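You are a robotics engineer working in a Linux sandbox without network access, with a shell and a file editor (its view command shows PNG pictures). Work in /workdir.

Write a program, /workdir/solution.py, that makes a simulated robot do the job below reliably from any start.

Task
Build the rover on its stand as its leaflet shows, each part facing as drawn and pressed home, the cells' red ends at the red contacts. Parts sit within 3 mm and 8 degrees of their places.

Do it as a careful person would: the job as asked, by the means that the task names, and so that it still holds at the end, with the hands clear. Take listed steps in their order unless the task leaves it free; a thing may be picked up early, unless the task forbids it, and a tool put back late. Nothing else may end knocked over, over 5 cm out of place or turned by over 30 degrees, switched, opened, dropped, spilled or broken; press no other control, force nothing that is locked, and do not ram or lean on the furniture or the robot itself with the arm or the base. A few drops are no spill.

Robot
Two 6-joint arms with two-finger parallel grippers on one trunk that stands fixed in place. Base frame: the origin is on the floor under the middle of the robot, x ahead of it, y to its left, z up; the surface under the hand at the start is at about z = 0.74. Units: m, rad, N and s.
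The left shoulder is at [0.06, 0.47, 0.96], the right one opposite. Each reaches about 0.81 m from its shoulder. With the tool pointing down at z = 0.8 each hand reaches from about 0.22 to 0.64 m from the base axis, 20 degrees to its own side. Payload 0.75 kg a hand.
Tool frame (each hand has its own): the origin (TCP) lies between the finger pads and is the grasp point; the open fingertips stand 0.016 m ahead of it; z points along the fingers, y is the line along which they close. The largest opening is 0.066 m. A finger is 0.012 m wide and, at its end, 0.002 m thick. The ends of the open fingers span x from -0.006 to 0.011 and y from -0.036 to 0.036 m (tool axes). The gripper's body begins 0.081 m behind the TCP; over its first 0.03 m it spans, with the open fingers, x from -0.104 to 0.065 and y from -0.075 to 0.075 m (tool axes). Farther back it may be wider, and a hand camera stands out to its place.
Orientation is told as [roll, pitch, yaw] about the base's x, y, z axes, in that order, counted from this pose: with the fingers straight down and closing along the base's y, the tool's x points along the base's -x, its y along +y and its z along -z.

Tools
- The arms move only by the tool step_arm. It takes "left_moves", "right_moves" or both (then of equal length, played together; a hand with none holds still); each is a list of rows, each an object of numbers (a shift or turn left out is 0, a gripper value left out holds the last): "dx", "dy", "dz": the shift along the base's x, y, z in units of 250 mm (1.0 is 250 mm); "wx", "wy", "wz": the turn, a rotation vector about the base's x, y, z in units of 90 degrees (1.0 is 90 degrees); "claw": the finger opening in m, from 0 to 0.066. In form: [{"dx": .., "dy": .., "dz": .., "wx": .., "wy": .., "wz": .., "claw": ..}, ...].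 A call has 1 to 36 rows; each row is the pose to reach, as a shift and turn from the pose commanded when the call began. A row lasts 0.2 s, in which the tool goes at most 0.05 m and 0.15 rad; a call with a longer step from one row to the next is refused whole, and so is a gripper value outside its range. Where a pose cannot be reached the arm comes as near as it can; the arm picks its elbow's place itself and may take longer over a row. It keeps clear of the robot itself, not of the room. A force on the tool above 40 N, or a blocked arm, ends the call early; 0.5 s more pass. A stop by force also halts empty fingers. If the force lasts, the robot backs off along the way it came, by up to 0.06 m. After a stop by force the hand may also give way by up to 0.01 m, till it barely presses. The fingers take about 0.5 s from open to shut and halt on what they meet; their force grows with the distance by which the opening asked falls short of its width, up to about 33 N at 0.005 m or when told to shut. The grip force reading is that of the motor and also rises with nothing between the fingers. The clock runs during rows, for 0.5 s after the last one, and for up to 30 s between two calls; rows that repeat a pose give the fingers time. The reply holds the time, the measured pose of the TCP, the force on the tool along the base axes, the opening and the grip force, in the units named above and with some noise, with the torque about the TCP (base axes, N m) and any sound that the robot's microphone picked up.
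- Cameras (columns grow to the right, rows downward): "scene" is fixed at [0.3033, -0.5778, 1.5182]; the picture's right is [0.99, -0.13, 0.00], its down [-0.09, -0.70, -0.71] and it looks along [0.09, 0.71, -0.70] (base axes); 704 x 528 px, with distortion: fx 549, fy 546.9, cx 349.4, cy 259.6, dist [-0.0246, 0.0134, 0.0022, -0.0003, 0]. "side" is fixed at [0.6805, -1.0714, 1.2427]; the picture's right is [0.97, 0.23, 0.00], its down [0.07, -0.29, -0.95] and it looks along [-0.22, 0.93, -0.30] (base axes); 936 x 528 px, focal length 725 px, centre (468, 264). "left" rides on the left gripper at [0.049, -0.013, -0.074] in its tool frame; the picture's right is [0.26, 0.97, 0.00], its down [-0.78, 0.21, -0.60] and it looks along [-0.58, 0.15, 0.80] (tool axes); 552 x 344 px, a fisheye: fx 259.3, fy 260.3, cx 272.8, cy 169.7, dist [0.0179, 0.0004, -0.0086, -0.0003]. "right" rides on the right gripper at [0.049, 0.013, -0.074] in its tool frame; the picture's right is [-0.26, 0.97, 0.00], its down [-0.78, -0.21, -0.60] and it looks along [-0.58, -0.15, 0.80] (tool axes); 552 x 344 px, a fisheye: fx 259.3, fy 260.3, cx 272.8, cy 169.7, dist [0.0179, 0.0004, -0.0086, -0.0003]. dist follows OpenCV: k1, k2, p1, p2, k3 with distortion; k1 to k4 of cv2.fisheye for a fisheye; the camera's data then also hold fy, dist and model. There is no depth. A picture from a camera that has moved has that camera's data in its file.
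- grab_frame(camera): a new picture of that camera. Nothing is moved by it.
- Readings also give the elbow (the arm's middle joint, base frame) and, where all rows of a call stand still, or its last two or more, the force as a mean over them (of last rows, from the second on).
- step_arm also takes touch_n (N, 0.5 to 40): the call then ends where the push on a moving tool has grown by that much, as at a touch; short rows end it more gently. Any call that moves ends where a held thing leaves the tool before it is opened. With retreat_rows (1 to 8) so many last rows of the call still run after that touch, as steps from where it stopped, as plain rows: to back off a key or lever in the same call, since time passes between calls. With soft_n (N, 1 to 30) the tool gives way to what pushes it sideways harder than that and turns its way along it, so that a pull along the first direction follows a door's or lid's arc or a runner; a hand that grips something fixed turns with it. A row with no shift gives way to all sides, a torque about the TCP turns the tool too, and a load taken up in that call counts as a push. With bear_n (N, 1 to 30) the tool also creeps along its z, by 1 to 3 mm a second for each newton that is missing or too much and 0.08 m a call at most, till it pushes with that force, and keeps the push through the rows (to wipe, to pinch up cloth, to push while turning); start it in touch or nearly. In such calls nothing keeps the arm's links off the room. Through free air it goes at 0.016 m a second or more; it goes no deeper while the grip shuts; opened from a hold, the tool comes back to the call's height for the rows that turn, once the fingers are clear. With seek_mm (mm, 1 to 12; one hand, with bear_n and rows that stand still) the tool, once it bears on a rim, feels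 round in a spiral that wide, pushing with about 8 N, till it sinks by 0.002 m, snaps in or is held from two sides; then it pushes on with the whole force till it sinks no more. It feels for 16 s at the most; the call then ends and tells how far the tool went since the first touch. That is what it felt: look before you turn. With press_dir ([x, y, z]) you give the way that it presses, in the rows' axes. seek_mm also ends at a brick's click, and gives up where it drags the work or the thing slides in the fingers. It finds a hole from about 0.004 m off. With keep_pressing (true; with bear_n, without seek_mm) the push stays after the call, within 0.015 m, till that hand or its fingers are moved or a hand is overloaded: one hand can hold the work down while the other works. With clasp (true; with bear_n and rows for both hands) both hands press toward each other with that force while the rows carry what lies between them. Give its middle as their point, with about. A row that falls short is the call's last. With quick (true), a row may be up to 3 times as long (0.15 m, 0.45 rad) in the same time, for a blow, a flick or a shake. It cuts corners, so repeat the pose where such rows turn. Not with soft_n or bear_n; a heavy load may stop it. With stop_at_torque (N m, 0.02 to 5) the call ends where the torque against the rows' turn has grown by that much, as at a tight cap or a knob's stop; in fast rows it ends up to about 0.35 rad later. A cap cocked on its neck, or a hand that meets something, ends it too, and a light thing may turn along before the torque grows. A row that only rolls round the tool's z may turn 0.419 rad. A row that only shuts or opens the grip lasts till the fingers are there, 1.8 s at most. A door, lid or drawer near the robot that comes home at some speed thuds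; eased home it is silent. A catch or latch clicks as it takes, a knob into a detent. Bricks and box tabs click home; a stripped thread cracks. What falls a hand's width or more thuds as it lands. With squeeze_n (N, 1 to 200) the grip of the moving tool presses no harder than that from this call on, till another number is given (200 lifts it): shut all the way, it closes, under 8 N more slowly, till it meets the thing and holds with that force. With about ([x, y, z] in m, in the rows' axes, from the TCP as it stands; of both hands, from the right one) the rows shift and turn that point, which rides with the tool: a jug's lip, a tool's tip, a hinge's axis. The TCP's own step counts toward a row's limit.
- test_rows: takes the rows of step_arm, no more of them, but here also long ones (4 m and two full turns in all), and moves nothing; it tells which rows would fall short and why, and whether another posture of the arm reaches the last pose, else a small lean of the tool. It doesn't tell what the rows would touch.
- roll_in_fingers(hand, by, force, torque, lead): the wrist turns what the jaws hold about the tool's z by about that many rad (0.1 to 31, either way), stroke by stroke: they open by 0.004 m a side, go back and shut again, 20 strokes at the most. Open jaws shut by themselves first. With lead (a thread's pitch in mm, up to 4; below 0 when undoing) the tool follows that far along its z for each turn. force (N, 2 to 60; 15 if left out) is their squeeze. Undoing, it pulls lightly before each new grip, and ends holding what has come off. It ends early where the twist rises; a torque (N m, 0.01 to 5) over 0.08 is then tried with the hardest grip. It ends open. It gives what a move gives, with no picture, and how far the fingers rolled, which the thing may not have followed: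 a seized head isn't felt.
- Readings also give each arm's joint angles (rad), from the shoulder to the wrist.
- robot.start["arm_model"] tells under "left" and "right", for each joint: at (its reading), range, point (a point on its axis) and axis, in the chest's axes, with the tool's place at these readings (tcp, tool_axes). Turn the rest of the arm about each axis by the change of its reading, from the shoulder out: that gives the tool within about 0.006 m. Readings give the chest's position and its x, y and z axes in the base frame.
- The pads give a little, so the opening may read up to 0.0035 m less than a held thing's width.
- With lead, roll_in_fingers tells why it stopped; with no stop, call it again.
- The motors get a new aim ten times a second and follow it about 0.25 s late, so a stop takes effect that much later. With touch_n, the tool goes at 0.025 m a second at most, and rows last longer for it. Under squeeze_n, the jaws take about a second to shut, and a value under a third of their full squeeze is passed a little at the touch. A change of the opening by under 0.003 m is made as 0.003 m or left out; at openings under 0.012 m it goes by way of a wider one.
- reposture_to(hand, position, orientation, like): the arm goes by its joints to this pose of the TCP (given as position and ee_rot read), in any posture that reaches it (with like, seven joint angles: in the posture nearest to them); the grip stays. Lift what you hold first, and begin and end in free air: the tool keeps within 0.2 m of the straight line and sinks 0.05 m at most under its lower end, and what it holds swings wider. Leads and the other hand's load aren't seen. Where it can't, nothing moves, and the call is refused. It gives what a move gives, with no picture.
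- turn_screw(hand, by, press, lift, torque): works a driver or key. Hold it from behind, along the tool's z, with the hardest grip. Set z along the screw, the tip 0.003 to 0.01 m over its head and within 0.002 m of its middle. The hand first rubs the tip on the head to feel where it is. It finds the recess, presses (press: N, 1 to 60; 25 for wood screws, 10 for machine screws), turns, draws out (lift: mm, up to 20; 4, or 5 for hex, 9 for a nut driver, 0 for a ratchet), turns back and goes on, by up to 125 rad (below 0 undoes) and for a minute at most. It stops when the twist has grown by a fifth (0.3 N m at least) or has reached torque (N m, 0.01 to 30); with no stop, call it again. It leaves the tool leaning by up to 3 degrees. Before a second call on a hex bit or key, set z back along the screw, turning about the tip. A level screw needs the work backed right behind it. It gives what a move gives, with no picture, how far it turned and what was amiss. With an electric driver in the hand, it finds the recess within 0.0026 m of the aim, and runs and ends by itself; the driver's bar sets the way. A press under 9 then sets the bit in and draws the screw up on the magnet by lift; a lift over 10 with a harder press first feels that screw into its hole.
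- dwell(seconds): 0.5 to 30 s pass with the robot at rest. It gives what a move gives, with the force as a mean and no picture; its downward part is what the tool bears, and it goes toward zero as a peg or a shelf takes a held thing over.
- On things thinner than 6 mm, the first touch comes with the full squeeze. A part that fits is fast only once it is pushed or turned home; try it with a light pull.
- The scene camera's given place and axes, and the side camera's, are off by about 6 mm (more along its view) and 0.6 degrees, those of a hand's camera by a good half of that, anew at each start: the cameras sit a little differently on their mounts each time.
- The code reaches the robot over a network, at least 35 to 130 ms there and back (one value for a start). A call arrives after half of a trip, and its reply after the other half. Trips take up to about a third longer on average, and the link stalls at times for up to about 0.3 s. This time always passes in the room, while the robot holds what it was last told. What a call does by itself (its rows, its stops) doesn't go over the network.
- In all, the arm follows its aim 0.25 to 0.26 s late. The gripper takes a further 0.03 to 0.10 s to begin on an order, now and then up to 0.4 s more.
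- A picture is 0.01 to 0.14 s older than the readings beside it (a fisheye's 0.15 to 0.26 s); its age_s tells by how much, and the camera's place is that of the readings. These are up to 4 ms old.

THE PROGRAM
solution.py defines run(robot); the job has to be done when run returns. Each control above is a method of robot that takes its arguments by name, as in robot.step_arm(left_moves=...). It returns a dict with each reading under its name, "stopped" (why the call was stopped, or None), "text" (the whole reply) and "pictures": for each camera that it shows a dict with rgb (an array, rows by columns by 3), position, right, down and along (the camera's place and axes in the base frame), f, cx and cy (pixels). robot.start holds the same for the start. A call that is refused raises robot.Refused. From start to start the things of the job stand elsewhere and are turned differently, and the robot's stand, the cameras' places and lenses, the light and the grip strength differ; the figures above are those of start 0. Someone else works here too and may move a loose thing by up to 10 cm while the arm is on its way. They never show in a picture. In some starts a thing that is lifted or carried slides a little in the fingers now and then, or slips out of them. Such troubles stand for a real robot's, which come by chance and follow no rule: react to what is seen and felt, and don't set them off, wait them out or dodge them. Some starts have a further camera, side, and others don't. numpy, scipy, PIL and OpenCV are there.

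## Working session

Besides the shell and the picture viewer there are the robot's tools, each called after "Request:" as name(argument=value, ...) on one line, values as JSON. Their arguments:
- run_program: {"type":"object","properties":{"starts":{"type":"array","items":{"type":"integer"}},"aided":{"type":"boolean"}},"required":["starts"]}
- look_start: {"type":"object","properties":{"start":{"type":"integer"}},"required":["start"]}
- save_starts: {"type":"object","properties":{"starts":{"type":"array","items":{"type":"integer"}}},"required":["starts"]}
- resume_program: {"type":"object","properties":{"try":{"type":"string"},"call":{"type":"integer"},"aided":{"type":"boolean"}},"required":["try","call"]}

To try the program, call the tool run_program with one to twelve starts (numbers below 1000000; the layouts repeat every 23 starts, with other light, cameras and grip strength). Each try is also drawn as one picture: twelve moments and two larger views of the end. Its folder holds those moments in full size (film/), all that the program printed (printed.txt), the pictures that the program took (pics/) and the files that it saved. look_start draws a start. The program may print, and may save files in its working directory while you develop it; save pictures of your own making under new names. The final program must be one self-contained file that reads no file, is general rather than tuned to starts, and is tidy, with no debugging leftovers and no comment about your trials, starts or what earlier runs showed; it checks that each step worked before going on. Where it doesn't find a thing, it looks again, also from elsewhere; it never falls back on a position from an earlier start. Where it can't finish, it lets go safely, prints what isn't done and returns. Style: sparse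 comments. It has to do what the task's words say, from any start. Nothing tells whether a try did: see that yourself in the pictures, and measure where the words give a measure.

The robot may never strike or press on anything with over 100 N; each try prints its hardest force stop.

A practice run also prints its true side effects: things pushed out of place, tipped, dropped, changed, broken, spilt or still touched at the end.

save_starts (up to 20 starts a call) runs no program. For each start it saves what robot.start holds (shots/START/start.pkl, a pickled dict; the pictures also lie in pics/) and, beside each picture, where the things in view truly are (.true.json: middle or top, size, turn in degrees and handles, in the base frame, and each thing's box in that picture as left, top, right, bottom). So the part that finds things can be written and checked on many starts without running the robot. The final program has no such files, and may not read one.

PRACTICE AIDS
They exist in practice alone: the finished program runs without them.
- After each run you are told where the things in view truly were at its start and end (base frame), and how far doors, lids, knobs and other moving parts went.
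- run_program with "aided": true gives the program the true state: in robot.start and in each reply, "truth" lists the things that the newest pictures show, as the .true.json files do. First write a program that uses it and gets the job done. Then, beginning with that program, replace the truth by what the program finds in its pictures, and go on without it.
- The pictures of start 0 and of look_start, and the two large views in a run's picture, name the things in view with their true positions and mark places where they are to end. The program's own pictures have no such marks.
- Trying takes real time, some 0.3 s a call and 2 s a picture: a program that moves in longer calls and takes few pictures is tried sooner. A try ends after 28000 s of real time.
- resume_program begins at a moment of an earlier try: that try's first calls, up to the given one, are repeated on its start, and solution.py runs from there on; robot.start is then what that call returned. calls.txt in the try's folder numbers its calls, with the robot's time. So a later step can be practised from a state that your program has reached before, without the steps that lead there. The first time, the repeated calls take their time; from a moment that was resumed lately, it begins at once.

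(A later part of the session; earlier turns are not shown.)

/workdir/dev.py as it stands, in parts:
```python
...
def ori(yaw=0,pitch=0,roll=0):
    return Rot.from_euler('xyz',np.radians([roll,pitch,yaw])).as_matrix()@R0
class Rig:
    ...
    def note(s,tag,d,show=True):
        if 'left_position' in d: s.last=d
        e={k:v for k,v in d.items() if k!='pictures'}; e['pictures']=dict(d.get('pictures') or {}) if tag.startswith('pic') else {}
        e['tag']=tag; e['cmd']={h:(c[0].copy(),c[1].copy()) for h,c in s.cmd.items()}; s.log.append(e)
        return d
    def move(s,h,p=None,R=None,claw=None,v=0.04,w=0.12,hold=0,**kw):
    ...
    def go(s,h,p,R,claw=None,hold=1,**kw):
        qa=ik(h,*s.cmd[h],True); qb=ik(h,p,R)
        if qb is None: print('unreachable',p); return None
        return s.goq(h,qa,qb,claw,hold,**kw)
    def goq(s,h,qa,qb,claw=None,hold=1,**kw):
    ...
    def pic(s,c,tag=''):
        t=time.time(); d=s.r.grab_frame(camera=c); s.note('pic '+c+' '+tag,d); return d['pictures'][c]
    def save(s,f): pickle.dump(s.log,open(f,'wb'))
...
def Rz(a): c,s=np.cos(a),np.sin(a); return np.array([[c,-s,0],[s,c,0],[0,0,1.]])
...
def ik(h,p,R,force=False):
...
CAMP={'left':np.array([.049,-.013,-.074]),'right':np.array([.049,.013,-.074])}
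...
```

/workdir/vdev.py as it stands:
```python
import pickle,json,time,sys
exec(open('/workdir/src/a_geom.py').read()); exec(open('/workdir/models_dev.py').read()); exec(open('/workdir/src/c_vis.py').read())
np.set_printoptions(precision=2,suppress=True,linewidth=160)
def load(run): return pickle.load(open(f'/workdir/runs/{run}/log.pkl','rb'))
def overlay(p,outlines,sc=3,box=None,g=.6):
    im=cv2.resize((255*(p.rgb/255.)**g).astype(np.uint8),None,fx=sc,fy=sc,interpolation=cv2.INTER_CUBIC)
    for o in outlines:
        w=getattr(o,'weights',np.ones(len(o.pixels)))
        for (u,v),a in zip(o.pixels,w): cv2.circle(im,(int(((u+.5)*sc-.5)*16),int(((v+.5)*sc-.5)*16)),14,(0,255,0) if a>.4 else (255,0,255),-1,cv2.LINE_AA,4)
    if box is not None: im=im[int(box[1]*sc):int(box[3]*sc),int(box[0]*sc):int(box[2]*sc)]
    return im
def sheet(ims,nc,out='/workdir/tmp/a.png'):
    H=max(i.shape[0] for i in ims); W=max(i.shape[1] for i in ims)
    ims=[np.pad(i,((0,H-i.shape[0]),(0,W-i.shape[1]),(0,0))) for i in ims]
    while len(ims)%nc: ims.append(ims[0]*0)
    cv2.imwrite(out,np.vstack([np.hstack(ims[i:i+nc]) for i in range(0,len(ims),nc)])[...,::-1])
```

```bash
cd /workdir && cat dev.py && cat body.py && cat lib.py
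```

```text
import numpy as np, pickle, time
from scipy.spatial.transform import Rotation as Rot
R0=np.diag([-1.,1,-1])
def rpy(r): return Rot.from_euler('xyz',r).as_matrix()@R0
def to_rpy(R): return Rot.from_matrix(R@R0).as_euler('xyz')
def ori(yaw=0,pitch=0,roll=0):
    return Rot.from_euler('xyz',np.radians([roll,pitch,yaw])).as_matrix()@R0
class Rig:
    def __init__(s,robot):
        s.r=robot; s.last=robot.start; s.log=[]
        s.cmd={h:s.pose(h) for h in('left','right')}
    def pose(s,h): return np.array(s.last[h+'_position']),rpy(s.last[h+'_ee_rot'])
    def note(s,tag,d,show=True):
        if 'left_position' in d: s.last=d
        e={k:v for k,v in d.items() if k!='pictures'}; e['pictures']=dict(d.get('pictures') or {}) if tag.startswith('pic') else {}
        e['tag']=tag; e['cmd']={h:(c[0].copy(),c[1].copy()) for h,c in s.cmd.items()}; s.log.append(e)
        return d
    def move(s,h,p=None,R=None,claw=None,v=0.04,w=0.12,hold=0,**kw):
        p0,Ra=s.cmd[h]; p=p0 if p is None else np.array(p,float); R=Ra if R is None else R
        rv=Rot.from_matrix(R@Ra.T).as_rotvec(); n=max(1,int(np.ceil(max(np.linalg.norm(p-p0)/v,np.linalg.norm(rv)/w))))
        rows=[]
        for i in list(range(1,n+1))+[n]*hold:
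            d=(p-p0)*i/n/0.25; a=rv*i/n/(np.pi/2)
            row=dict(dx=d[0],dy=d[1],dz=d[2],wx=a[0],wy=a[1],wz=a[2])
            if claw is not None: row['claw']=claw
            rows.append({k:float(x) for k,x in row.items()})
        t=time.time()
        d=s.r.step_arm(**{h+'_moves':rows},**kw); s.cmd[h]=(p,R); s.note('move '+h,d)
        q,Q=s.pose(h)
        print(h,'move',np.round(p,4),'err',np.round((q-p)*1e3,1),np.round(np.degrees(Rot.from_matrix(Q@R.T).as_rotvec()),1),'F',d[h+'_ft_force'],'stop',d['stopped'],'t',d['t'],'real %.1f'%(time.time()-t),list(d['pictures'].keys()) if d.get('pictures') is not None else None)
        return d
    def go(s,h,p,R,claw=None,hold=1,**kw):
        qa=ik(h,*s.cmd[h],True); qb=ik(h,p,R)
        if qb is None: print('unreachable',p); return None
        return s.goq(h,qa,qb,claw,hold,**kw)
    def goq(s,h,qa,qb,claw=None,hold=1,**kw):
        n=1
        while True:
            P=[fk(h,qa+(qb-qa)*i/n) for i in range(n+1)]
            if all(np.linalg.norm(b[0]-a[0])<.04 and Rot.from_matrix(b[1]@a[1].T).magnitude()<.13 for a,b in zip(P,P[1:])) and np.abs(qb-qa).max()/n<0.2: break
            n+=1
        P=P[1:]+[P[-1]]*hold
        while P:
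            C,P=P[:18],P[18:]; p0,Ra=s.cmd[h]; rows=[]
            for p,R in C:
                d=(p-p0)/.25; a=Rot.from_matrix(R@Ra.T).as_rotvec()/(np.pi/2)
                row=dict(dx=d[0],dy=d[1],dz=d[2],wx=a[0],wy=a[1],wz=a[2])
                if claw is not None: row['claw']=claw
                rows.append({k:float(x) for k,x in row.items()})
            d=s.r.step_arm(**{h+'_moves':rows},**kw); s.cmd[h]=C[-1]; s.note('move '+h,d)
            x=[l for l in d['text'].split('\n') if 'reach' in l]
            if x or d['stopped']: print('!!',x,d['stopped']); s.cmd[h]=s.pose(h); break
        return d
    def q(s,h): return np.delete(s.last[h+'_joint angles'],2)
    def pic(s,c,tag=''):
        t=time.time(); d=s.r.grab_frame(camera=c); s.note('pic '+c+' '+tag,d); return d['pictures'][c]
    def save(s,f): pickle.dump(s.log,open(f,'wb'))
SGN={'left':-1,'right':1}
SH={'left':np.array([.06,.47,.96]),'right':np.array([.06,-.47,.96])}
def Rz(a): c,s=np.cos(a),np.sin(a); return np.array([[c,-s,0],[s,c,0],[0,0,1.]])
def Ry(a): c,s=np.cos(a),np.sin(a); return np.array([[c,0,s],[0,1.,0],[-s,0,c]])
def Rx(a): c,s=np.cos(a),np.sin(a); return np.array([[1.,0,0],[0,c,-s],[0,s,c]])
def fk(h,q):
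    s=SGN[h]; A=Rz(s*q[0])@Ry(q[1]); B=A@Ry(q[2]); R=B@Rz(s*q[3])@Ry(q[4])@Rz(s*q[5])
    return SH[h]+A@[.0596,0,.3]+B[:,2]*.3+R[:,2]*.1997,R
def ik(h,p,R,force=False):
    s=SGN[h]; w=np.array(p)-R[:,2]*.1997-SH[h]; d=np.linalg.norm(w); L=np.hypot(.0596,.3); o=np.arctan2(.0596,.3)
    if d>0.600 and not force: return None
    e=np.arccos(min(1,(d*d-L*L-.09)/(.6*L))); q0=np.arctan2(w[1],w[0])
    q1=np.arctan2(np.hypot(w[0],w[1]),w[2])-np.arctan2(.3*np.sin(e),L+.3*np.cos(e))-o; q2=e+o
    M=(Rz(q0)@Ry(q1+q2)).T@R; q4=np.arccos(M[2,2]); q3=np.arctan2(M[1,2],M[0,2]); q5=np.arctan2(M[2,1],-M[2,0])
    q=np.array([s*q0,q1,q2,s*q3,q4,s*q5])
    if not force and (q1>1.2 or q4>2.17 or q4<.15 or abs(q3)>2.2 or abs(q5)>3): return None
    return q
CAMP={'left':np.array([.049,-.013,-.074]),'right':np.array([.049,.013,-.074])}

def aim(h,X,dist,yaw,pitch,roll=0):
    R=ori(yaw,pitch,roll); v=np.array([-.12,0.03 if h=='left' else -.03,1.]); v=R@v/np.linalg.norm(v)
    return np.array(X)-v*dist-R@CAMP[h],R
def run(robot):
    g=Rig(robot); rng=np.random.default_rng(0)
    PARK={'left':[0.3,0.42,1.0],'right':[0.3,-0.45,1.0]}
    for h in PARK: g.go(h,PARK[h],ori())
    tr=robot.grab_frame(camera='scene')['truth']
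    cell=min([t['centre'] for t in tr if t['name']=='rover cell']); C=np.array([cell[0]+.115,cell[1]-.16,.797])
    def safe(p,R):
        for o in [(0,0.04,.016),(0,-.04,.016),(-.11,0.03,-.08),(-.11,-.03,-.08),(.07,0,-.07),(0,.08,-.08),(0,-.08,-.08)]:
            x=p+R@o; d=x-C
            zm=.85 if abs(d[0])<.14 and abs(d[1])<.08 else .815 if abs(d[0]-.093)<.05 and .13<d[1]<.35 else .775
            if x[2]<zm or (d[0]>.17+(x[2]-.74)*.5 and d[1]>-.25): return False
        return True
    def view(h,X,dist,yaw,pt,roll,tag):
        R=ori(yaw,pt,roll); v=R@np.array([-.33,0.08 if h=='left' else -.08,.94]); p=np.array(X)-v*dist-R@CAMP[h]
        q=ik(h,p,R)
        if q is None or q[4]<.3 or not safe(p,R): return False
        up=np.array([0,0,.07]); a=ik(h,g.cmd[h][0]+up,g.cmd[h][1]); b=ik(h,p+up,R)
        if a is None or b is None or not all(safe(*fk(h,a+(b-a)*i/10)) for i in range(11)): return False
        g.go(h,*fk(h,a),hold=0); g.go(h,p+up,R,hold=0); g.go(h,p,R,hold=2); g.pic(h,tag); return True
    for h in PARK:
        seen=set()
        for t in tr:
            if (t['centre'][1]>C[1])!=(h=='left'): continue
            if t['name'] in seen: continue
            seen.add(t['name']); s=1 if h=='right' else -1
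            for y0 in [-70,10,90,170]:
                for k in range(300):
                    if view(h,t['centre'],.11+k*.0002,s*(y0+rng.uniform(-25,25)),rng.uniform(-45,-10) if k<150 else rng.uniform(-45,20),rng.uniform(-25,25),'part '+t['name']): break
        g.go(h,g.cmd[h][0]+[0,0,.07],g.cmd[h][1]); g.go(h,PARK[h],ori())
    g.pic('scene'); g.pic('side')
    g.save('log.pkl')
import numpy as np, cv2, json, pickle
from scipy.spatial.transform import Rotation as Rot
def cam_R(p): return np.array([p['right'],p['down'],p['along']],float).T
def project(p,X):
    X=np.atleast_2d(X); c=(X-np.array(p['position']))@cam_R(p)
    fx=p['f']; fy=p.get('fy',fx); m=p.get('model'); d=p.get('dist',[0]*5)
    if m=='fisheye':
        r=np.hypot(c[:,0],c[:,1]); th=np.arctan2(r,c[:,2]); t2=th*th
        td=th*(1+t2*(d[0]+t2*(d[1]+t2*(d[2]+t2*d[3])))); s=td/np.maximum(r,1e-12)
        x=c[:,0]*s; y=c[:,1]*s
    else:
        x=c[:,0]/c[:,2]; y=c[:,1]/c[:,2]; r2=x*x+y*y; k=1+r2*(d[0]+r2*(d[1]+r2*d[4]))
        x,y=x*k+2*d[2]*x*y+d[3]*(r2+2*x*x), y*k+d[2]*(r2+2*y*y)+2*d[3]*x*y
    return np.c_[fx*x+p['cx'],fy*y+p['cy']]
def rays(p,uv):
    uv=np.atleast_2d(np.array(uv,float)); fx=p['f']; fy=p.get('fy',fx); m=p.get('model'); d=p.get('dist',[0]*5)
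    x=(uv[:,0]-p['cx'])/fx; y=(uv[:,1]-p['cy'])/fy
    if m=='fisheye':
        td=np.hypot(x,y); th=td.copy()
        for _ in range(12):
            t2=th*th; th=td/(1+t2*(d[0]+t2*(d[1]+t2*(d[2]+t2*d[3]))))
        s=np.sin(th)/np.maximum(td,1e-12); v=np.c_[x*s,y*s,np.cos(th)]
    else:
        x0,y0=x.copy(),y.copy()
        for _ in range(10):
            r2=x*x+y*y; k=1+r2*(d[0]+r2*(d[1]+r2*d[4]))
            x,y=(x0-2*d[2]*x*y-d[3]*(r2+2*x*x))/k,(y0-d[2]*(r2+2*y*y)-2*d[3]*x*y)/k
        v=np.c_[x,y,np.ones_like(x)]; v/=np.linalg.norm(v,axis=1)[:,None]
    return v@cam_R(p).T
def onplane(p,uv,z):
    v=rays(p,uv); o=np.array(p['position']); return o+v*((z-o[2])/v[:,2])[:,None]
def start(s): return pickle.load(open(f'/workdir/shots/{s}/start.pkl','rb'))
def triang(obs):
    A=np.zeros((3,3));b=np.zeros(3)
    for p,uv in obs:
        v=rays(p,uv)[0]; M=np.eye(3)-np.outer(v,v); A+=M; b+=M@np.array(p['position'])
    return np.linalg.solve(A,b)
```

View /workdir/start0/pics/000_scene.png

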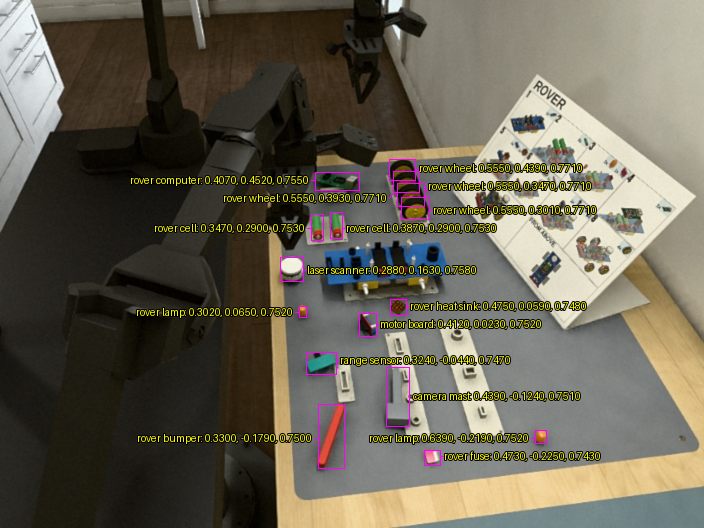

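View /workdir/tmp/a.png

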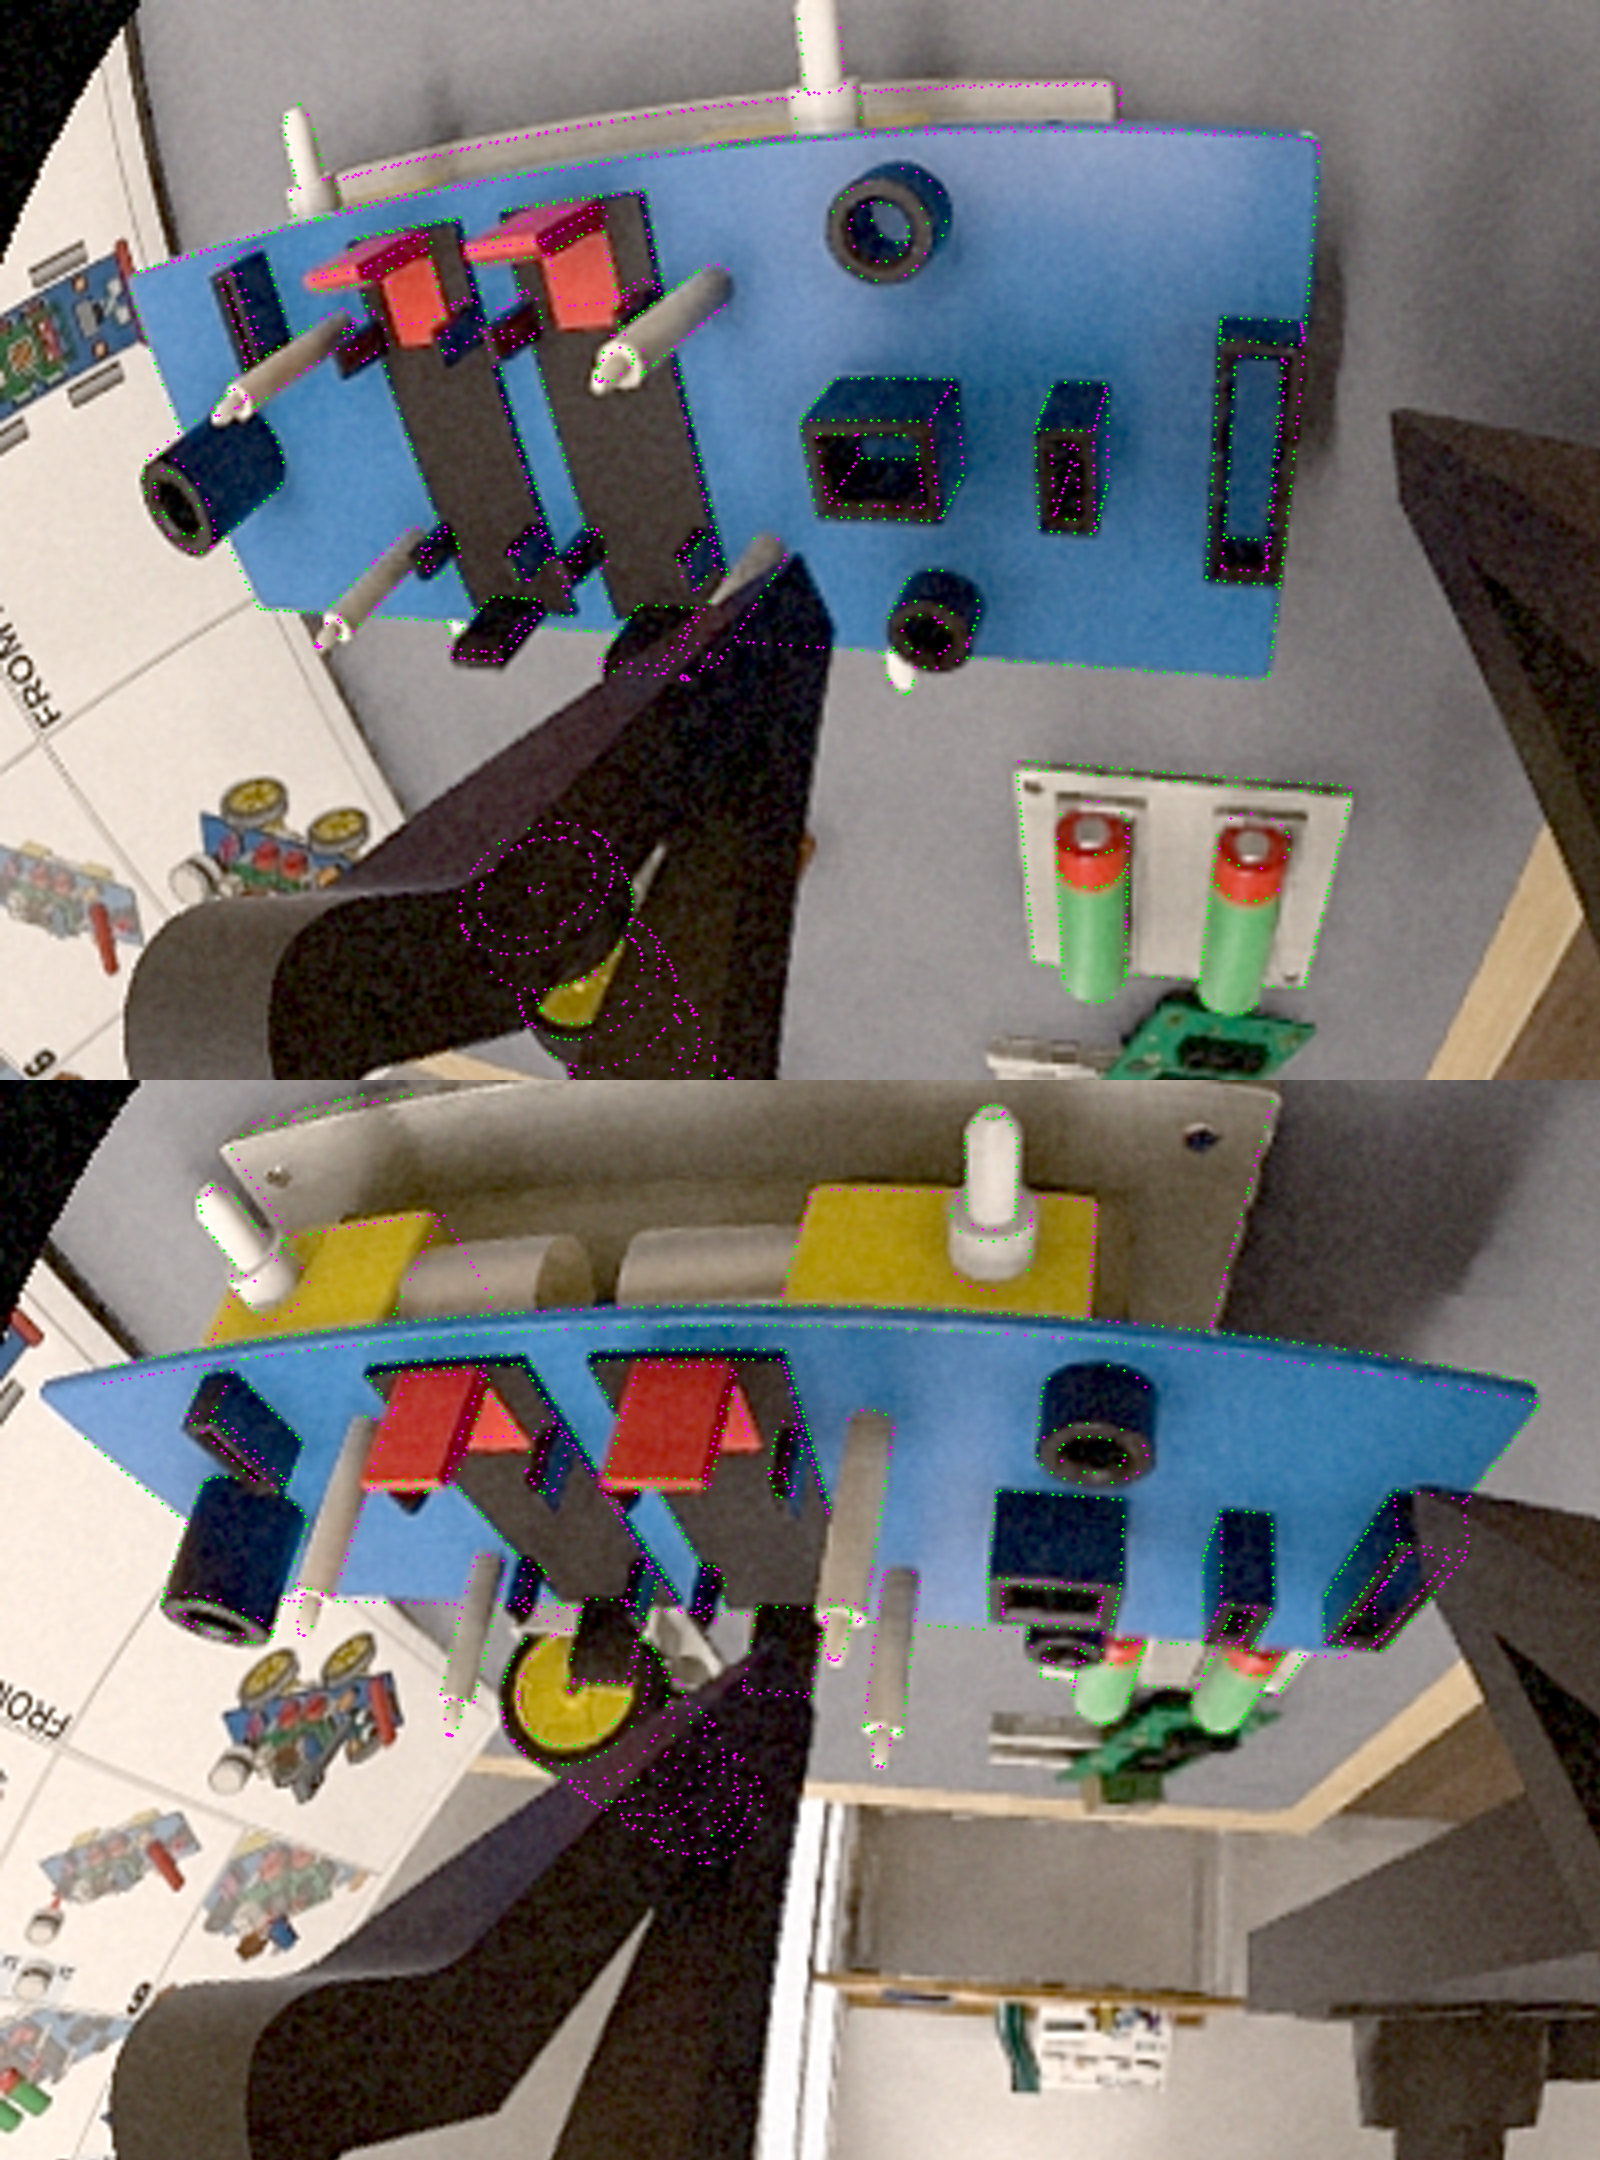

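```bash
cd /workdir && cat tmp/t1.py tmp/crops.py tmp/big.py tmp/sheet.py tmp/top.py; head -40 tmp/tr.txt; cat shots/0/pics/000_scene.true.json | head -c 1500
```

```text
exec(open('/workdir/vdev.py').read())
L=load('007_start4'); t=time.time(); S=Shape(station(PS)); print(time.time()-t,len(S.points))
ims=[]
for i,d in {67:[2.6,-10.1,6.7,.7,4.3,-7.7],29:[2.3,-1.7,6.3,2,6.9,-5]}.items():
    p=Picture(L[i]['pictures']['right']); p.T=nudged(p.T,np.r_[d[:3],np.array(d[3:])*DEG])
    t=time.time(); T,info,os=fit_edges(S,pose([411.8,-71,740]),[(p,[])],belief(5,3),(4,2,2)); print(time.time()-t,between(pose([411.8,-71,740]),T),os[0].weights.mean())
    ims.append(overlay(p,os,box=(0,0,400,270),sc=4))
sheet(ims,1)
import sys; sys.path.insert(0,'/workdir')
from lib import *
import glob
def crops(runs,pat,sc=3,W=150,H=130):
    ims=[]
    for r in runs:
        L=pickle.load(open(f'/workdir/runs/{r}/log.pkl','rb'))
        for i,e in enumerate(L):
            if e['pictures'] and pat in e['tag']:
                p=list(e['pictures'].values())[0]
                T=[t for t in e['truth'] if t['name'] in e['tag']]
                if not T: continue
                uv=project(p,[t['centre'] for t in T]); uv=uv[np.argmin(np.linalg.norm(uv-[272,110],axis=1))]
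                x0=int(np.clip(uv[0]-W/2,0,552-W)); y0=int(np.clip(uv[1]-H/2,0,344-H))
                im=(255*(p['rgb'][y0:y0+H,x0:x0+W]/255.)**.7).astype(np.uint8)[::-1,::-1]
                im=cv2.resize(im,None,fx=sc,fy=sc,interpolation=cv2.INTER_CUBIC); cv2.putText(im,f'{r[:3]}:{i}',(5,20),0,.7,(255,255,0),2); ims.append(im)
    return ims
def sheet(ims,nc,out):
    while len(ims)%nc: ims.append(ims[0]*0)
    cv2.imwrite(out,np.vstack([np.hstack(ims[i:i+nc]) for i in range(0,len(ims),nc)])[...,::-1])
if __name__=='__main__':
    runs=[g.split('/')[-1] for g in sorted(glob.glob('/workdir/runs/00[89]*')+glob.glob('/workdir/runs/010*'))]
    W=int(sys.argv[1]); ims=[]
    for pat in sys.argv[3:]: ims+=crops(runs,pat,450/W if W>120 else 320/W,W,int(W*.85))
    sheet(ims,4 if W>120 else 6,sys.argv[2])
import sys,pickle,numpy as np,cv2
def big(rgb,box=None,sc=3,g=0.6,flip=False):
    x0,y0,x1,y1=box or (0,0,rgb.shape[1],rgb.shape[0])
    im=(255*(rgb[y0:y1,x0:x1]/255.)**g).astype(np.uint8)
    im=cv2.resize(im,None,fx=sc,fy=sc,interpolation=cv2.INTER_CUBIC)
    return im
if __name__=='__main__':
    L=pickle.load(open(f'/workdir/runs/{sys.argv[1]}/log.pkl','rb'))
    ims=[big(list(L[int(i)]['pictures'].values())[0]['rgb'],(0,0,552,300),3) for i in sys.argv[2:]]
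    cv2.imwrite('/workdir/tmp/a.png',np.vstack(ims)[...,::-1])
import sys,pickle,numpy as np,cv2
run,pat,out=sys.argv[1:4]; sc=float(sys.argv[4]) if len(sys.argv)>4 else 1; nc=int(sys.argv[5]) if len(sys.argv)>5 else 3
L=pickle.load(open(f'/workdir/runs/{run}/log.pkl','rb')); ims=[]
for i,e in enumerate(L):
    if e['pictures'] and pat in e['tag']:
        for p in e['pictures'].values():
            im=cv2.resize(p['rgb'][::-1,::-1],None,fx=sc,fy=sc,interpolation=cv2.INTER_CUBIC); cv2.putText(im,str(i),(5,20),0,.7,(255,255,0),2); ims.append(im)
while len(ims)%nc: ims.append(ims[0]*0)
cv2.imwrite(out,np.vstack([np.hstack(ims[i:i+nc]) for i in range(0,len(ims),nc)])[...,::-1])
import sys; sys.path.insert(0,'/workdir')
from lib import *
def top(p,z=0.74,res=0.0025,x0=0.2,x1=0.95,y0=-0.65,y1=0.65):
    xs=np.arange(x1,x0,-res); ys=np.arange(y1,y0,-res); X,Y=np.meshgrid(xs,ys,indexing='ij')
    uv=project(p,np.c_[X.ravel(),Y.ravel(),np.full(X.size,z)]).astype(np.float32).reshape(*X.shape,2)
    return cv2.remap(p['rgb'],uv[...,0],uv[...,1],cv2.INTER_CUBIC)
if __name__=='__main__':
    ims=[]
    for s in range(24):
        d=start(s); im=top(d['pictures']['scene'],res=0.0027); 
        t=json.load(open(f'/workdir/shots/{s}/pics/000_scene.true.json'))['things']
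        c=[x['centre'] for x in t if x['name']=='rover cell']
        cv2.putText(im,f"{s} {c[0][:2] if c else ''} {'side' if 'side' in d['pictures'] else ''}",(5,15),0,.5,(255,255,0),1); ims.append(im)
    cv2.imwrite('/workdir/tmp/a.png',np.vstack([np.hstack(ims[i:i+4]) for i in range(0,24,4)])[...,::-1])
0 16 [0.4422, 0.3693, 1.0222] [0.2887, 0.0044, 1.0217] [ 0.3033 -0.5778  1.5182] ['right_joint angles', 'right_elbow', 'chest position', 'chest axes', 'pictures', 'arm_model'] [-0.0, 0.0001, 0.9599] [0.06, 0.47, 0.0]
1 16 [0.3239, 0.1403, 0.9911] [0.3242, -0.1383, 0.9914] [0.4323 0.6416 1.4846] ['right_joint angles', 'right_elbow', 'chest position', 'chest axes', 'pictures', 'arm_model'] [0.0, -0.0001, 0.96] [0.06, 0.47, 0.0]
2 16 [0.3133, 0.1634, 1.0485] [0.2782, -0.0768, 1.0614] [0.24   0.6736 1.4858] ['right_joint angles', 'right_elbow', 'chest position', 'chest axes', 'pictures', 'arm_model'] [0.0, -0.0001, 0.9599] [0.06, 0.47, 0.0]
3 16 [0.3741, 0.1836, 0.991] [0.2737, -0.0908, 1.0631] [0.8408 0.355  1.6108] ['right_joint angles', 'right_elbow', 'chest position', 'chest axes', 'pictures', 'arm_model'] [0.0001, -0.0002, 0.96] [0.06, 0.47, 0.0]
4 16 [0.3467, 0.0605, 0.9903] [0.3041, -0.1798, 1.0815] [ 0.6739 -0.0569  1.7869] ['right_joint angles', 'right_elbow', 'chest position', 'chest axes', 'pictures', 'arm_model'] [-0.0001, 0.0, 0.9599] [0.06, 0.47, 0.0]
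5 16 [0.397, 0.3275, 1.0577] [0.3496, -0.0432, 1.012] [-0.011   0.3903  1.5759] ['right_joint angles', 'right_elbow', 'chest position', 'chest axes', 'pictures', 'arm_model'] [-0.0, 0.0001, 0.96] [0.06, 0.47, 0.0]
6 16 [0.3448, 0.0739, 0.9905] [0.3589, -0.2135, 1.0584] [ 0.6704 -0.1891  1.8155] ['right_joint angles', 'right_elbow', 'chest position', 'chest axes', 'pictures', 'arm_model'] [0.0001, 0.0002, 0.9602] [0.06, 0.47, 0.0]
7 16 [0.3285, 0.1298, 0.9913] [0.326, -0.1345, 1.0535] [ 0.7801 -0.5335  1.6041] ['right_joint angles', 'right_elbow', 'chest position', 'chest axes', 'pictures', 'arm_model'] [0.0, -0.0, 0.9601] [0.06, 0.47, 0.0]
8 16 [0.3574, 0.2161, 1.0453] [0.3317, -0.1201, 0.9911] [0.1996 0.2016 1.816 ] ['right_joint angles', 'right_elbow', 'chest position', 'chest axes', 'pictures', 'arm_model'] [0.0001, -0.0001, 0.9598] [0.06, 0.47, 0.0]
9 16 [0.3207, 0.1488, 1.0642] [0.3332, -0.1148, 0.9917] [ 0.168  -0.7052  1.3871] ['right_joint angles', 'right_elbow', 'chest position', 'chest axes', 'pictures', 'arm_model'] [0.0002, -0.0, 0.96] [0.06, 0.47, 0.0]
10 16 [0.3199, 0.1497, 1.0618] [0.3264, -0.1346, 1.0312] [0.6462 0.5461 1.6415] ['right_joint angles', 'right_elbow', 'chest position', 'chest axes', 'pictures', 'arm_model'] [-0.0, -0.0, 0.96] [0.06, 0.47, 0.0]
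11 16 [0.3363, 0.1058, 1.0156] [0.3653, -0.2011, 1.0257] [0.8663 0.1269 1.6664] ['right_joint angles', 'right_elbow', 'chest position', 'chest axes', 'pictures', 'arm_model'] [-0.0, 0.0001, 0.9601] [0.06, 0.47, 0.0]
12 16 [0.3592, 0.4338, 1.0915] [0.3526, 0.0019, 0.9924] [ 0.6463 -0.5114  1.4956] ['right_joint angles', 'right_elbow', 'chest position', 'chest axes', 'pictures', 'arm_model'] [-0.0, -0.0002, 0.9602] [0.06, 0.47, 0.0]
13 16 [0.3396, 0.2425, 1.0418] [0.348, -0.0558, 1.0283] [ 0.8246 -0.5057  1.5079] ['right_joint angles', 'right_elbow', 'chest position', 'chest axes', 'pictures', 'arm_model'] [-0.0002, -0.0001, 0.96] [0.06, 0.47, 0.0]
14 16 [0.2731, 0.0942, 1.0566] [0.332, -0.1185, 0.9917] [ 0.2817 -0.7555  1.4275] ['right_joint angles', 'right_elbow', 'chest position', 'chest axes', 'pictures', 'arm_model'] [-0.0, 0.0, 0.96] [0.06, 0.47, 0.0]
15 16 [0.3286, 0.2589, 1.1187] [0.3516, -0.0274, 1.0159] [0.3729 0.7502 1.5392] ['right_joint angles', 'right_elbow', 'chest position', 'chest axes', 'pictures', 'arm_model'] [0.0, -0.0001, 0.96] [0.06, 0.47, 0.0]
16 16 [0.3184, 0.1541, 1.0592] [0.3262, -0.1332, 0.9917] [ 0.385  -0.8306  1.3861] ['right_joint angles', 'right_elbow', 'chest position', 'chest axes', 'pictures', 'arm_model'] [0.0002, 0.0, 0.96] [0.06, 0.47, 0.0]
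17 16 [0.3602, 0.2816, 1.1108] [0.2835, -0.0498, 1.0537] [ 0.5225 -0.5798  1.5644] ['right_joint angles', 'right_elbow', 'chest position', 'chest axes', 'pictures', 'arm_model'] [0.0001, -0.0, 0.96] [0.06, 0.47, 0.0]
18 16 [0.3592, 0.2129, 1.0157] [0.3373, -0.1014, 1.0214] [ 0.8357 -0.4899  1.6113] ['right_joint angles', 'right_elbow', 'chest position', 'chest axes', 'pictures', 'arm_model'] [0.0001, -0.0, 0.9602] [0.06, 0.47, 0.0]
19 16 [0.4289, 0.3916, 1.0123] [0.2859, -0.0334, 1.0441] [0.2099 0.2194 1.8641] ['right_joint angles', 'right_elbow', 'chest position', 'chest axes', 'pictures', 'arm_model'] [0.0, 0.0001, 0.9602] [0.06, 0.47, 0.0]
20 16 [0.3347, 0.111, 0.9904] [0.3118, -0.1657, 1.0858] [ 0.3356 -0.7477  1.5998] ['right_joint angles', 'right_elbow', 'chest position', 'chest axes', 'pictures', 'arm_model'] [-0.0, -0.0001, 0.9599] [0.06, 0.47, 0.0]
21 16 [0.3046, 0.1796, 1.1053] [0.3476, -0.0572, 1.0242] [0.2513 0.7105 1.3596] ['right_joint angles', 'right_elbow', 'chest position', 'chest axes', 'pictures', 'arm_model'] [-0.0, 0.0001, 0.9601] [0.06, 0.47, 0.0]
22 16 [0.3694, 0.1932, 0.9917] [0.3326, -0.1175, 1.038] [ 0.1985 -0.7286  1.5553] ['right_joint angles', 'right_elbow', 'chest position', 'chest axes', 'pictures', 'arm_model'] [0.0001, -0.0, 0.9598] [0.06, 0.47, 0.0]
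23 16 [0.3852, 0.354, 1.056] [0.2879, 0.0045, 0.99] [ 0.3013 -0.6003  1.4901] ['right_joint angles', 'right_elbow', 'chest position', 'chest axes', 'pictures', 'arm_model'] [0.0, -0.0, 0.96] [0.06, 0.47, 0.0]
24 16 [0.2661, 0.1129, 1.065] [0.2764, -0.0823, 1.0765] [0.3055 0.5278 1.5928] ['right_joint angles', 'right_elbow', 'chest position', 'chest axes', 'pictures', 'arm_model'] [-0.0, -0.0002, 0.96] [0.06, 0.47, 0.0]
25 16 [0.3802, 0.1708, 0.9909] [0.273, -0.0928, 1.0673] [ 0.6163 -0.684   1.4728] ['right_joint angles', 'right_elbow', 'chest position', 'chest axes', 'pictures', 'arm_model'] [-0.0001, -0.0001, 0.9601] [0.06, 0.47, 0.0]
rover wheel
   0 [0.555, 0.439, 0.771] [0.054, 0.054, 0.02] 0.0 90 [0.744, 0.798] {}
   0 [0.555, 0.393, 0.771] [0.054, 0.054, 0.02] 0.0 90 [0.744, 0.798] {}
   0 [0.555, 0.347, 0.771] [0.054, 0.054, 0.02] 0.0 90 [0.744, 0.798] {}
   0 [0.555, 0.301, 0.771] [0.054, 0.054, 0.02] 0.0 90 [0.744, 0.798] {}
   1 [0.555, 0.289, 0.771] [0.054, 0.054, 0.02] 0.0 90 [0.744, 0.798] {}
   1 [0.555, 0.243, 0.771] [0.054, 0.054, 0.02] 0.0 90 [0.744, 0.798] {}
   1 [0.555, 0.197, 0.771] [0.054, 0.054, 0.02] 0.0 90 [0.744, 0.798] {}
   1 [0.555, 0.151, 0.771] [0.054, 0.054, 0.02] 0.0 90 [0.744, 0.798] {}
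   2 [0.555, 0.339, 0.771] [0.054, 0.054, 0.02] 0.0 90 [0.744, 0.798] {}
   2 [0.555, 0.293, 0.771] [0.054, 0.054, 0.02] 0.0 90 [0.744, 0.798] {}
   2 [0.555, 0.247, 0.771] [0.054, 0.054, 0.02] 0.0 90 [0.744, 0.798] {}
   2 [0.555, 0.201, 0.771] [0.054, 0.054, 0.02] 0.0 90 [0.744, 0.798] {}
   3 [0.555, 0.289, 0.771] [0.054, 0.054, 0.02] 0.0 90 [0.744, 0.798] {}
{"time_s": 0.0, "things": [{"name": "rover wheel", "centre": [0.555, 0.439, 0.771], "size": [0.054, 0.054, 0.02], "yaw": 0.0, "tilt": 90, "foot_top_z": [0.744, 0.798], "box": [389, 159, 415, 180]}, {"name": "rover wheel", "centre": [0.555, 0.393, 0.771], "size": [0.054, 0.054, 0.02], "yaw": 0.0, "tilt": 90, "foot_top_z": [0.744, 0.798], "box": [393, 171, 419, 192]}, {"name": "rover wheel", "centre": [0.555, 0.347, 0.771], "size": [0.054, 0.054, 0.02], "yaw": 0.0, "tilt": 90, "foot_top_z": [0.744, 0.798], "box": [397, 183, 424, 206]}, {"name": "rover wheel", "centre": [0.555, 0.301, 0.771], "size": [0.054, 0.054, 0.02], "yaw": 0.0, "tilt": 90, "foot_top_z": [0.744, 0.798], "box": [401, 197, 429, 219]}, {"name": "rover cell", "centre": [0.347, 0.29, 0.753], "size": [0.065, 0.018, 0.018], "yaw": -90.0, "tilt": 10, "foot_top_z": [0.742, 0.764], "box": [311, 214, 323, 240]}, {"name": "rover cell", "centre": [0.387, 0.29, 0.753], "size": [0.065, 0.018, 0.018], "yaw": -90.0, "tilt": 10, "foot_top_z": [0.742, 0.764], "box": [330, 212, 342, 238]}, {"name": "rover computer", "centre": [0.407, 0.452, 0.755], "size": [0.056, 0.088, 0.017], "yaw": -121.0, "tilt": 14, "foot_top_z": [0.74, 0.77], "box": [315, 172, 359, 190]}, {"name": "rover heat sink", "centre": [0.475, 0.059, 0.748], "size": [0.02, 0.02, 0.016], "yaw": -136.0, "tilt": 0, "foot_top_z": [0.74, 0.756], "box": [390, 299, 406, 315]}, {"name": "motor board", "centre":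 [0.412, 0.023, 0.752], "size": [0.04, 0.024, 0.019], "yaw": 
```

```bash
cd /workdir && cat > body.py <<'EOF'
def run(robot):
    g=Rig(robot)
    g.go('left',[0.33,0.30,1.0],ori(-40)); g.go('right',[0.33,-0.30,1.0],ori(40))
    for h,s in (('right',1),('left',-1)):
        p=np.array([0.50,-0.42*s,0.86]); g.go(h,p,ori(10*s,-10))
        for c in (.066,.05,.035,.02,.01,0,.066):
            g.move(h,claw=c,hold=3); g.pic(h,f'gap {c}')
        g.go(h,[0.33,-0.30*s,1.0],ori(40*s))
    # look at the right gripper from the left one
    P=np.array([0.33,-0.05,0.93]); Rr=ori(90,-20)
    g.go('right',P,Rr,claw=.03)
    Rl=ori(-90,-75); X=P+Rr@[0,0,-.04]
    v=Rl@np.array([-.4,0.1,.9]); pl=X-v*.19-Rl@CAMP['left']
    print(pl,ik('left',pl,Rl))
    g.go('left',pl,Rl,claw=.066)
    for a in (0,45,90,135,-45,-90,-135):
        g.go('right',P,Rr@Rz(np.radians(a)),hold=3); g.pic('left',f'grip {a}')
    g.go('right',P,Rr); g.go('left',[0.33,0.30,1.0],ori(-40))
    # hysteresis of each joint
    h='right'; p=np.array([0.42,-0.07,0.92]); R=ori(45,-25); g.go(h,p,R,hold=3); q0=ik(h,p,R)
    steps=np.cumsum([.002]*12+[-.002]*24+[.002]*12)
    for grp in ([0,2,5],[1,3,4]):
        for a in steps:
            q=q0.copy(); q[grp]+=a*np.array([1,1,1,2,2,2])[grp]; g.goq(h,q,q,hold=1); g.log[-1]['tag']='hys'
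    for k in range(4): g.note('dwell',robot.dwell(seconds=2))
    g.save('log.pkl')
EOF
cat dev.py body.py > solution.py
```

```text
(no output)
```

Request:
run_program(starts=[4])

```text
start 4: the program ran to its end; ended at 183 s after 155 calls; force stops 0; side effects: none; picture: runs/009_start4/film.png
truly, at the start (base frame, m): rover wheel middle [0.505, 0.239, 0.771], turned 0.0 degrees; rover wheel middle [0.505, 0.193, 0.771], turned 0.0 degrees; rover wheel middle [0.505, 0.147, 0.771], turned 0.0 degrees; rover wheel middle [0.505, 0.101, 0.771], turned 0.0 degrees; rover cell middle [0.297, 0.09, 0.753], turned -90.0 degrees; rover cell middle [0.337, 0.09, 0.753], turned -90.0 degrees; rover computer middle [0.305, 0.189, 0.756], turned -23.0 degrees; rover heat sink middle [0.432, 0.084, 0.748], turned 22.0 degrees; motor board middle [0.662, -0.378, 0.752], turned -84.0 degrees; rover fuse middle [0.417, -0.437, 0.743], turned 12.0 degrees; rover lamp middle [0.518, -0.341, 0.756], turned 157.0 degrees; rover lamp middle [0.572, -0.339, 0.752], turned -24.0 degrees; laser scanner middle [0.296, -0.18, 0.758], turned 123.0 degrees; camera mast middle [0.33, -0.424, 0.749], turned -36.0 degrees; range sensor middle [0.364, -0.345, 0.747], turned -23.0 degrees; rover bumper middle [0.361, -0.234, 0.75], turned -88.0 degrees
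truly, at the end (base frame, m): rover wheel middle [0.505, 0.239, 0.771], turned 0.0 degrees; rover wheel middle [0.505, 0.193, 0.771], turned 0.0 degrees; rover wheel middle [0.505, 0.147, 0.771], turned 0.0 degrees; rover wheel middle [0.505, 0.101, 0.771], turned 0.0 degrees; rover cell middle [0.297, 0.09, 0.753], turned -90.0 degrees; rover cell middle [0.337, 0.09, 0.753], turned -90.0 degrees; rover computer middle [0.305, 0.189, 0.756], turned -23.0 degrees; rover heat sink middle [0.432, 0.084, 0.748], turned 22.0 degrees; motor board middle [0.662, -0.378, 0.752], turned -84.0 degrees; rover fuse middle [0.417, -0.437, 0.743], turned 12.0 degrees; rover lamp middle [0.518, -0.341, 0.756], turned 157.0 degrees; rover lamp middle [0.572, -0.339, 0.752], turned -24.0 degrees; laser scanner middle [0.296, -0.18, 0.758], turned 123.0 degrees; camera mast middle [0.33, -0.424, 0.749], turned -36.0 degrees; range sensor middle [0.364, -0.345, 0.747], turned -23.0 degrees; rover bumper middle [0.361, -0.234, 0.75], turned -88.0 degrees
right move [ 0.5  -0.42  0.86] err [-5.6 -1.7  0.8] [0.8 0.8 0.2] F [-1.1, -0.4, 0.9] stop None t 7.8 real 0.9 []
right move [ 0.5  -0.42  0.86] err [-4.7 -1.6  1. ] [0.9 0.6 0.2] F [-3.1, -1.0, -0.1] stop None t 9.6 real 0.5 []
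right move [ 0.5  -0.42  0.86] err [-4.5 -1.5  1. ] [0.9 0.6 0.2] F [-0.6, -0.2, 0.7] stop None t 11.3 real 0.6 []
right move [ 0.5  -0.42  0.86] err [-4.3 -1.5  1. ] [0.9 0.6 0.2] F [-1.2, -0.2, 0.9] stop None t 13.0 real 0.6 []
right move [ 0.5  -0.42  0.86] err [-4.2 -1.5  0.9] [0.9 0.6 0.2] F [-0.9, 0.0, 0.8] stop None t 14.5 real 0.5 []
right move [ 0.5  -0.42  0.86] err [-4.2 -1.5  0.8] [0.9 0.6 0.2] F [0.1, 0.1, 0.7] stop None t 16.4 real 0.6 []
right move [ 0.5  -0.42  0.86] err [-4.2 -1.5  0.7] [0.9 0.6 0.2] F [-1.4, -0.8, 0.3] stop None t 18.3 real 0.6 []
left move [0.5  0.42 0.86] err [-5.4 -0.5  3.5] [-0.9  0.9 -0.4] F [-2.5, -0.3, 0.6] stop None t 24.3 real 0.5 []
left move [0.5  0.42 0.86] err [-3.3 -0.7  3.8] [-1.   0.4 -0.3] F [0.1, -0.3, 0.1] stop None t 26.0 real 0.5 []
left move [0.5  0.42 0.86] err [-3.3 -1.2  3.8] [-1.1  0.4 -0.4] F [-0.6, -0.9, 1.1] stop None t 27.5 real 0.5 []
left move [0.5  0.42 0.86] err [-3.1 -0.6  3.8] [-1.   0.4 -0.4] F [-2.0, -0.1, 0.3] stop None t 29.2 real 0.5 []
left move [0.5  0.42 0.86] err [-3.  -1.1  3.8] [-1.2  0.3 -0.4] F [-0.5, -0.2, 0.9] stop None t 30.9 real 0.7 []
left move [0.5  0.42 0.86] err [-2.9 -0.6  3.7] [-0.9  0.4 -0.4] F [-0.4, 0.2, -0.3] stop None t 32.6 real 0.6 []
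left move [0.5  0.42 0.86] err [-2.8 -0.3  3.7] [-0.9  0.4 -0.4] F [-1.4, 0.2, 0.2] stop None t 34.6 real 0.8 []
[0.324      0.03700211 0.96661315] [ 0.73802759  0.29441607  2.05879125  1.9376972   0.87188144 -2.38648608]
unreachable [ 0.33 -0.05  0.93]
```

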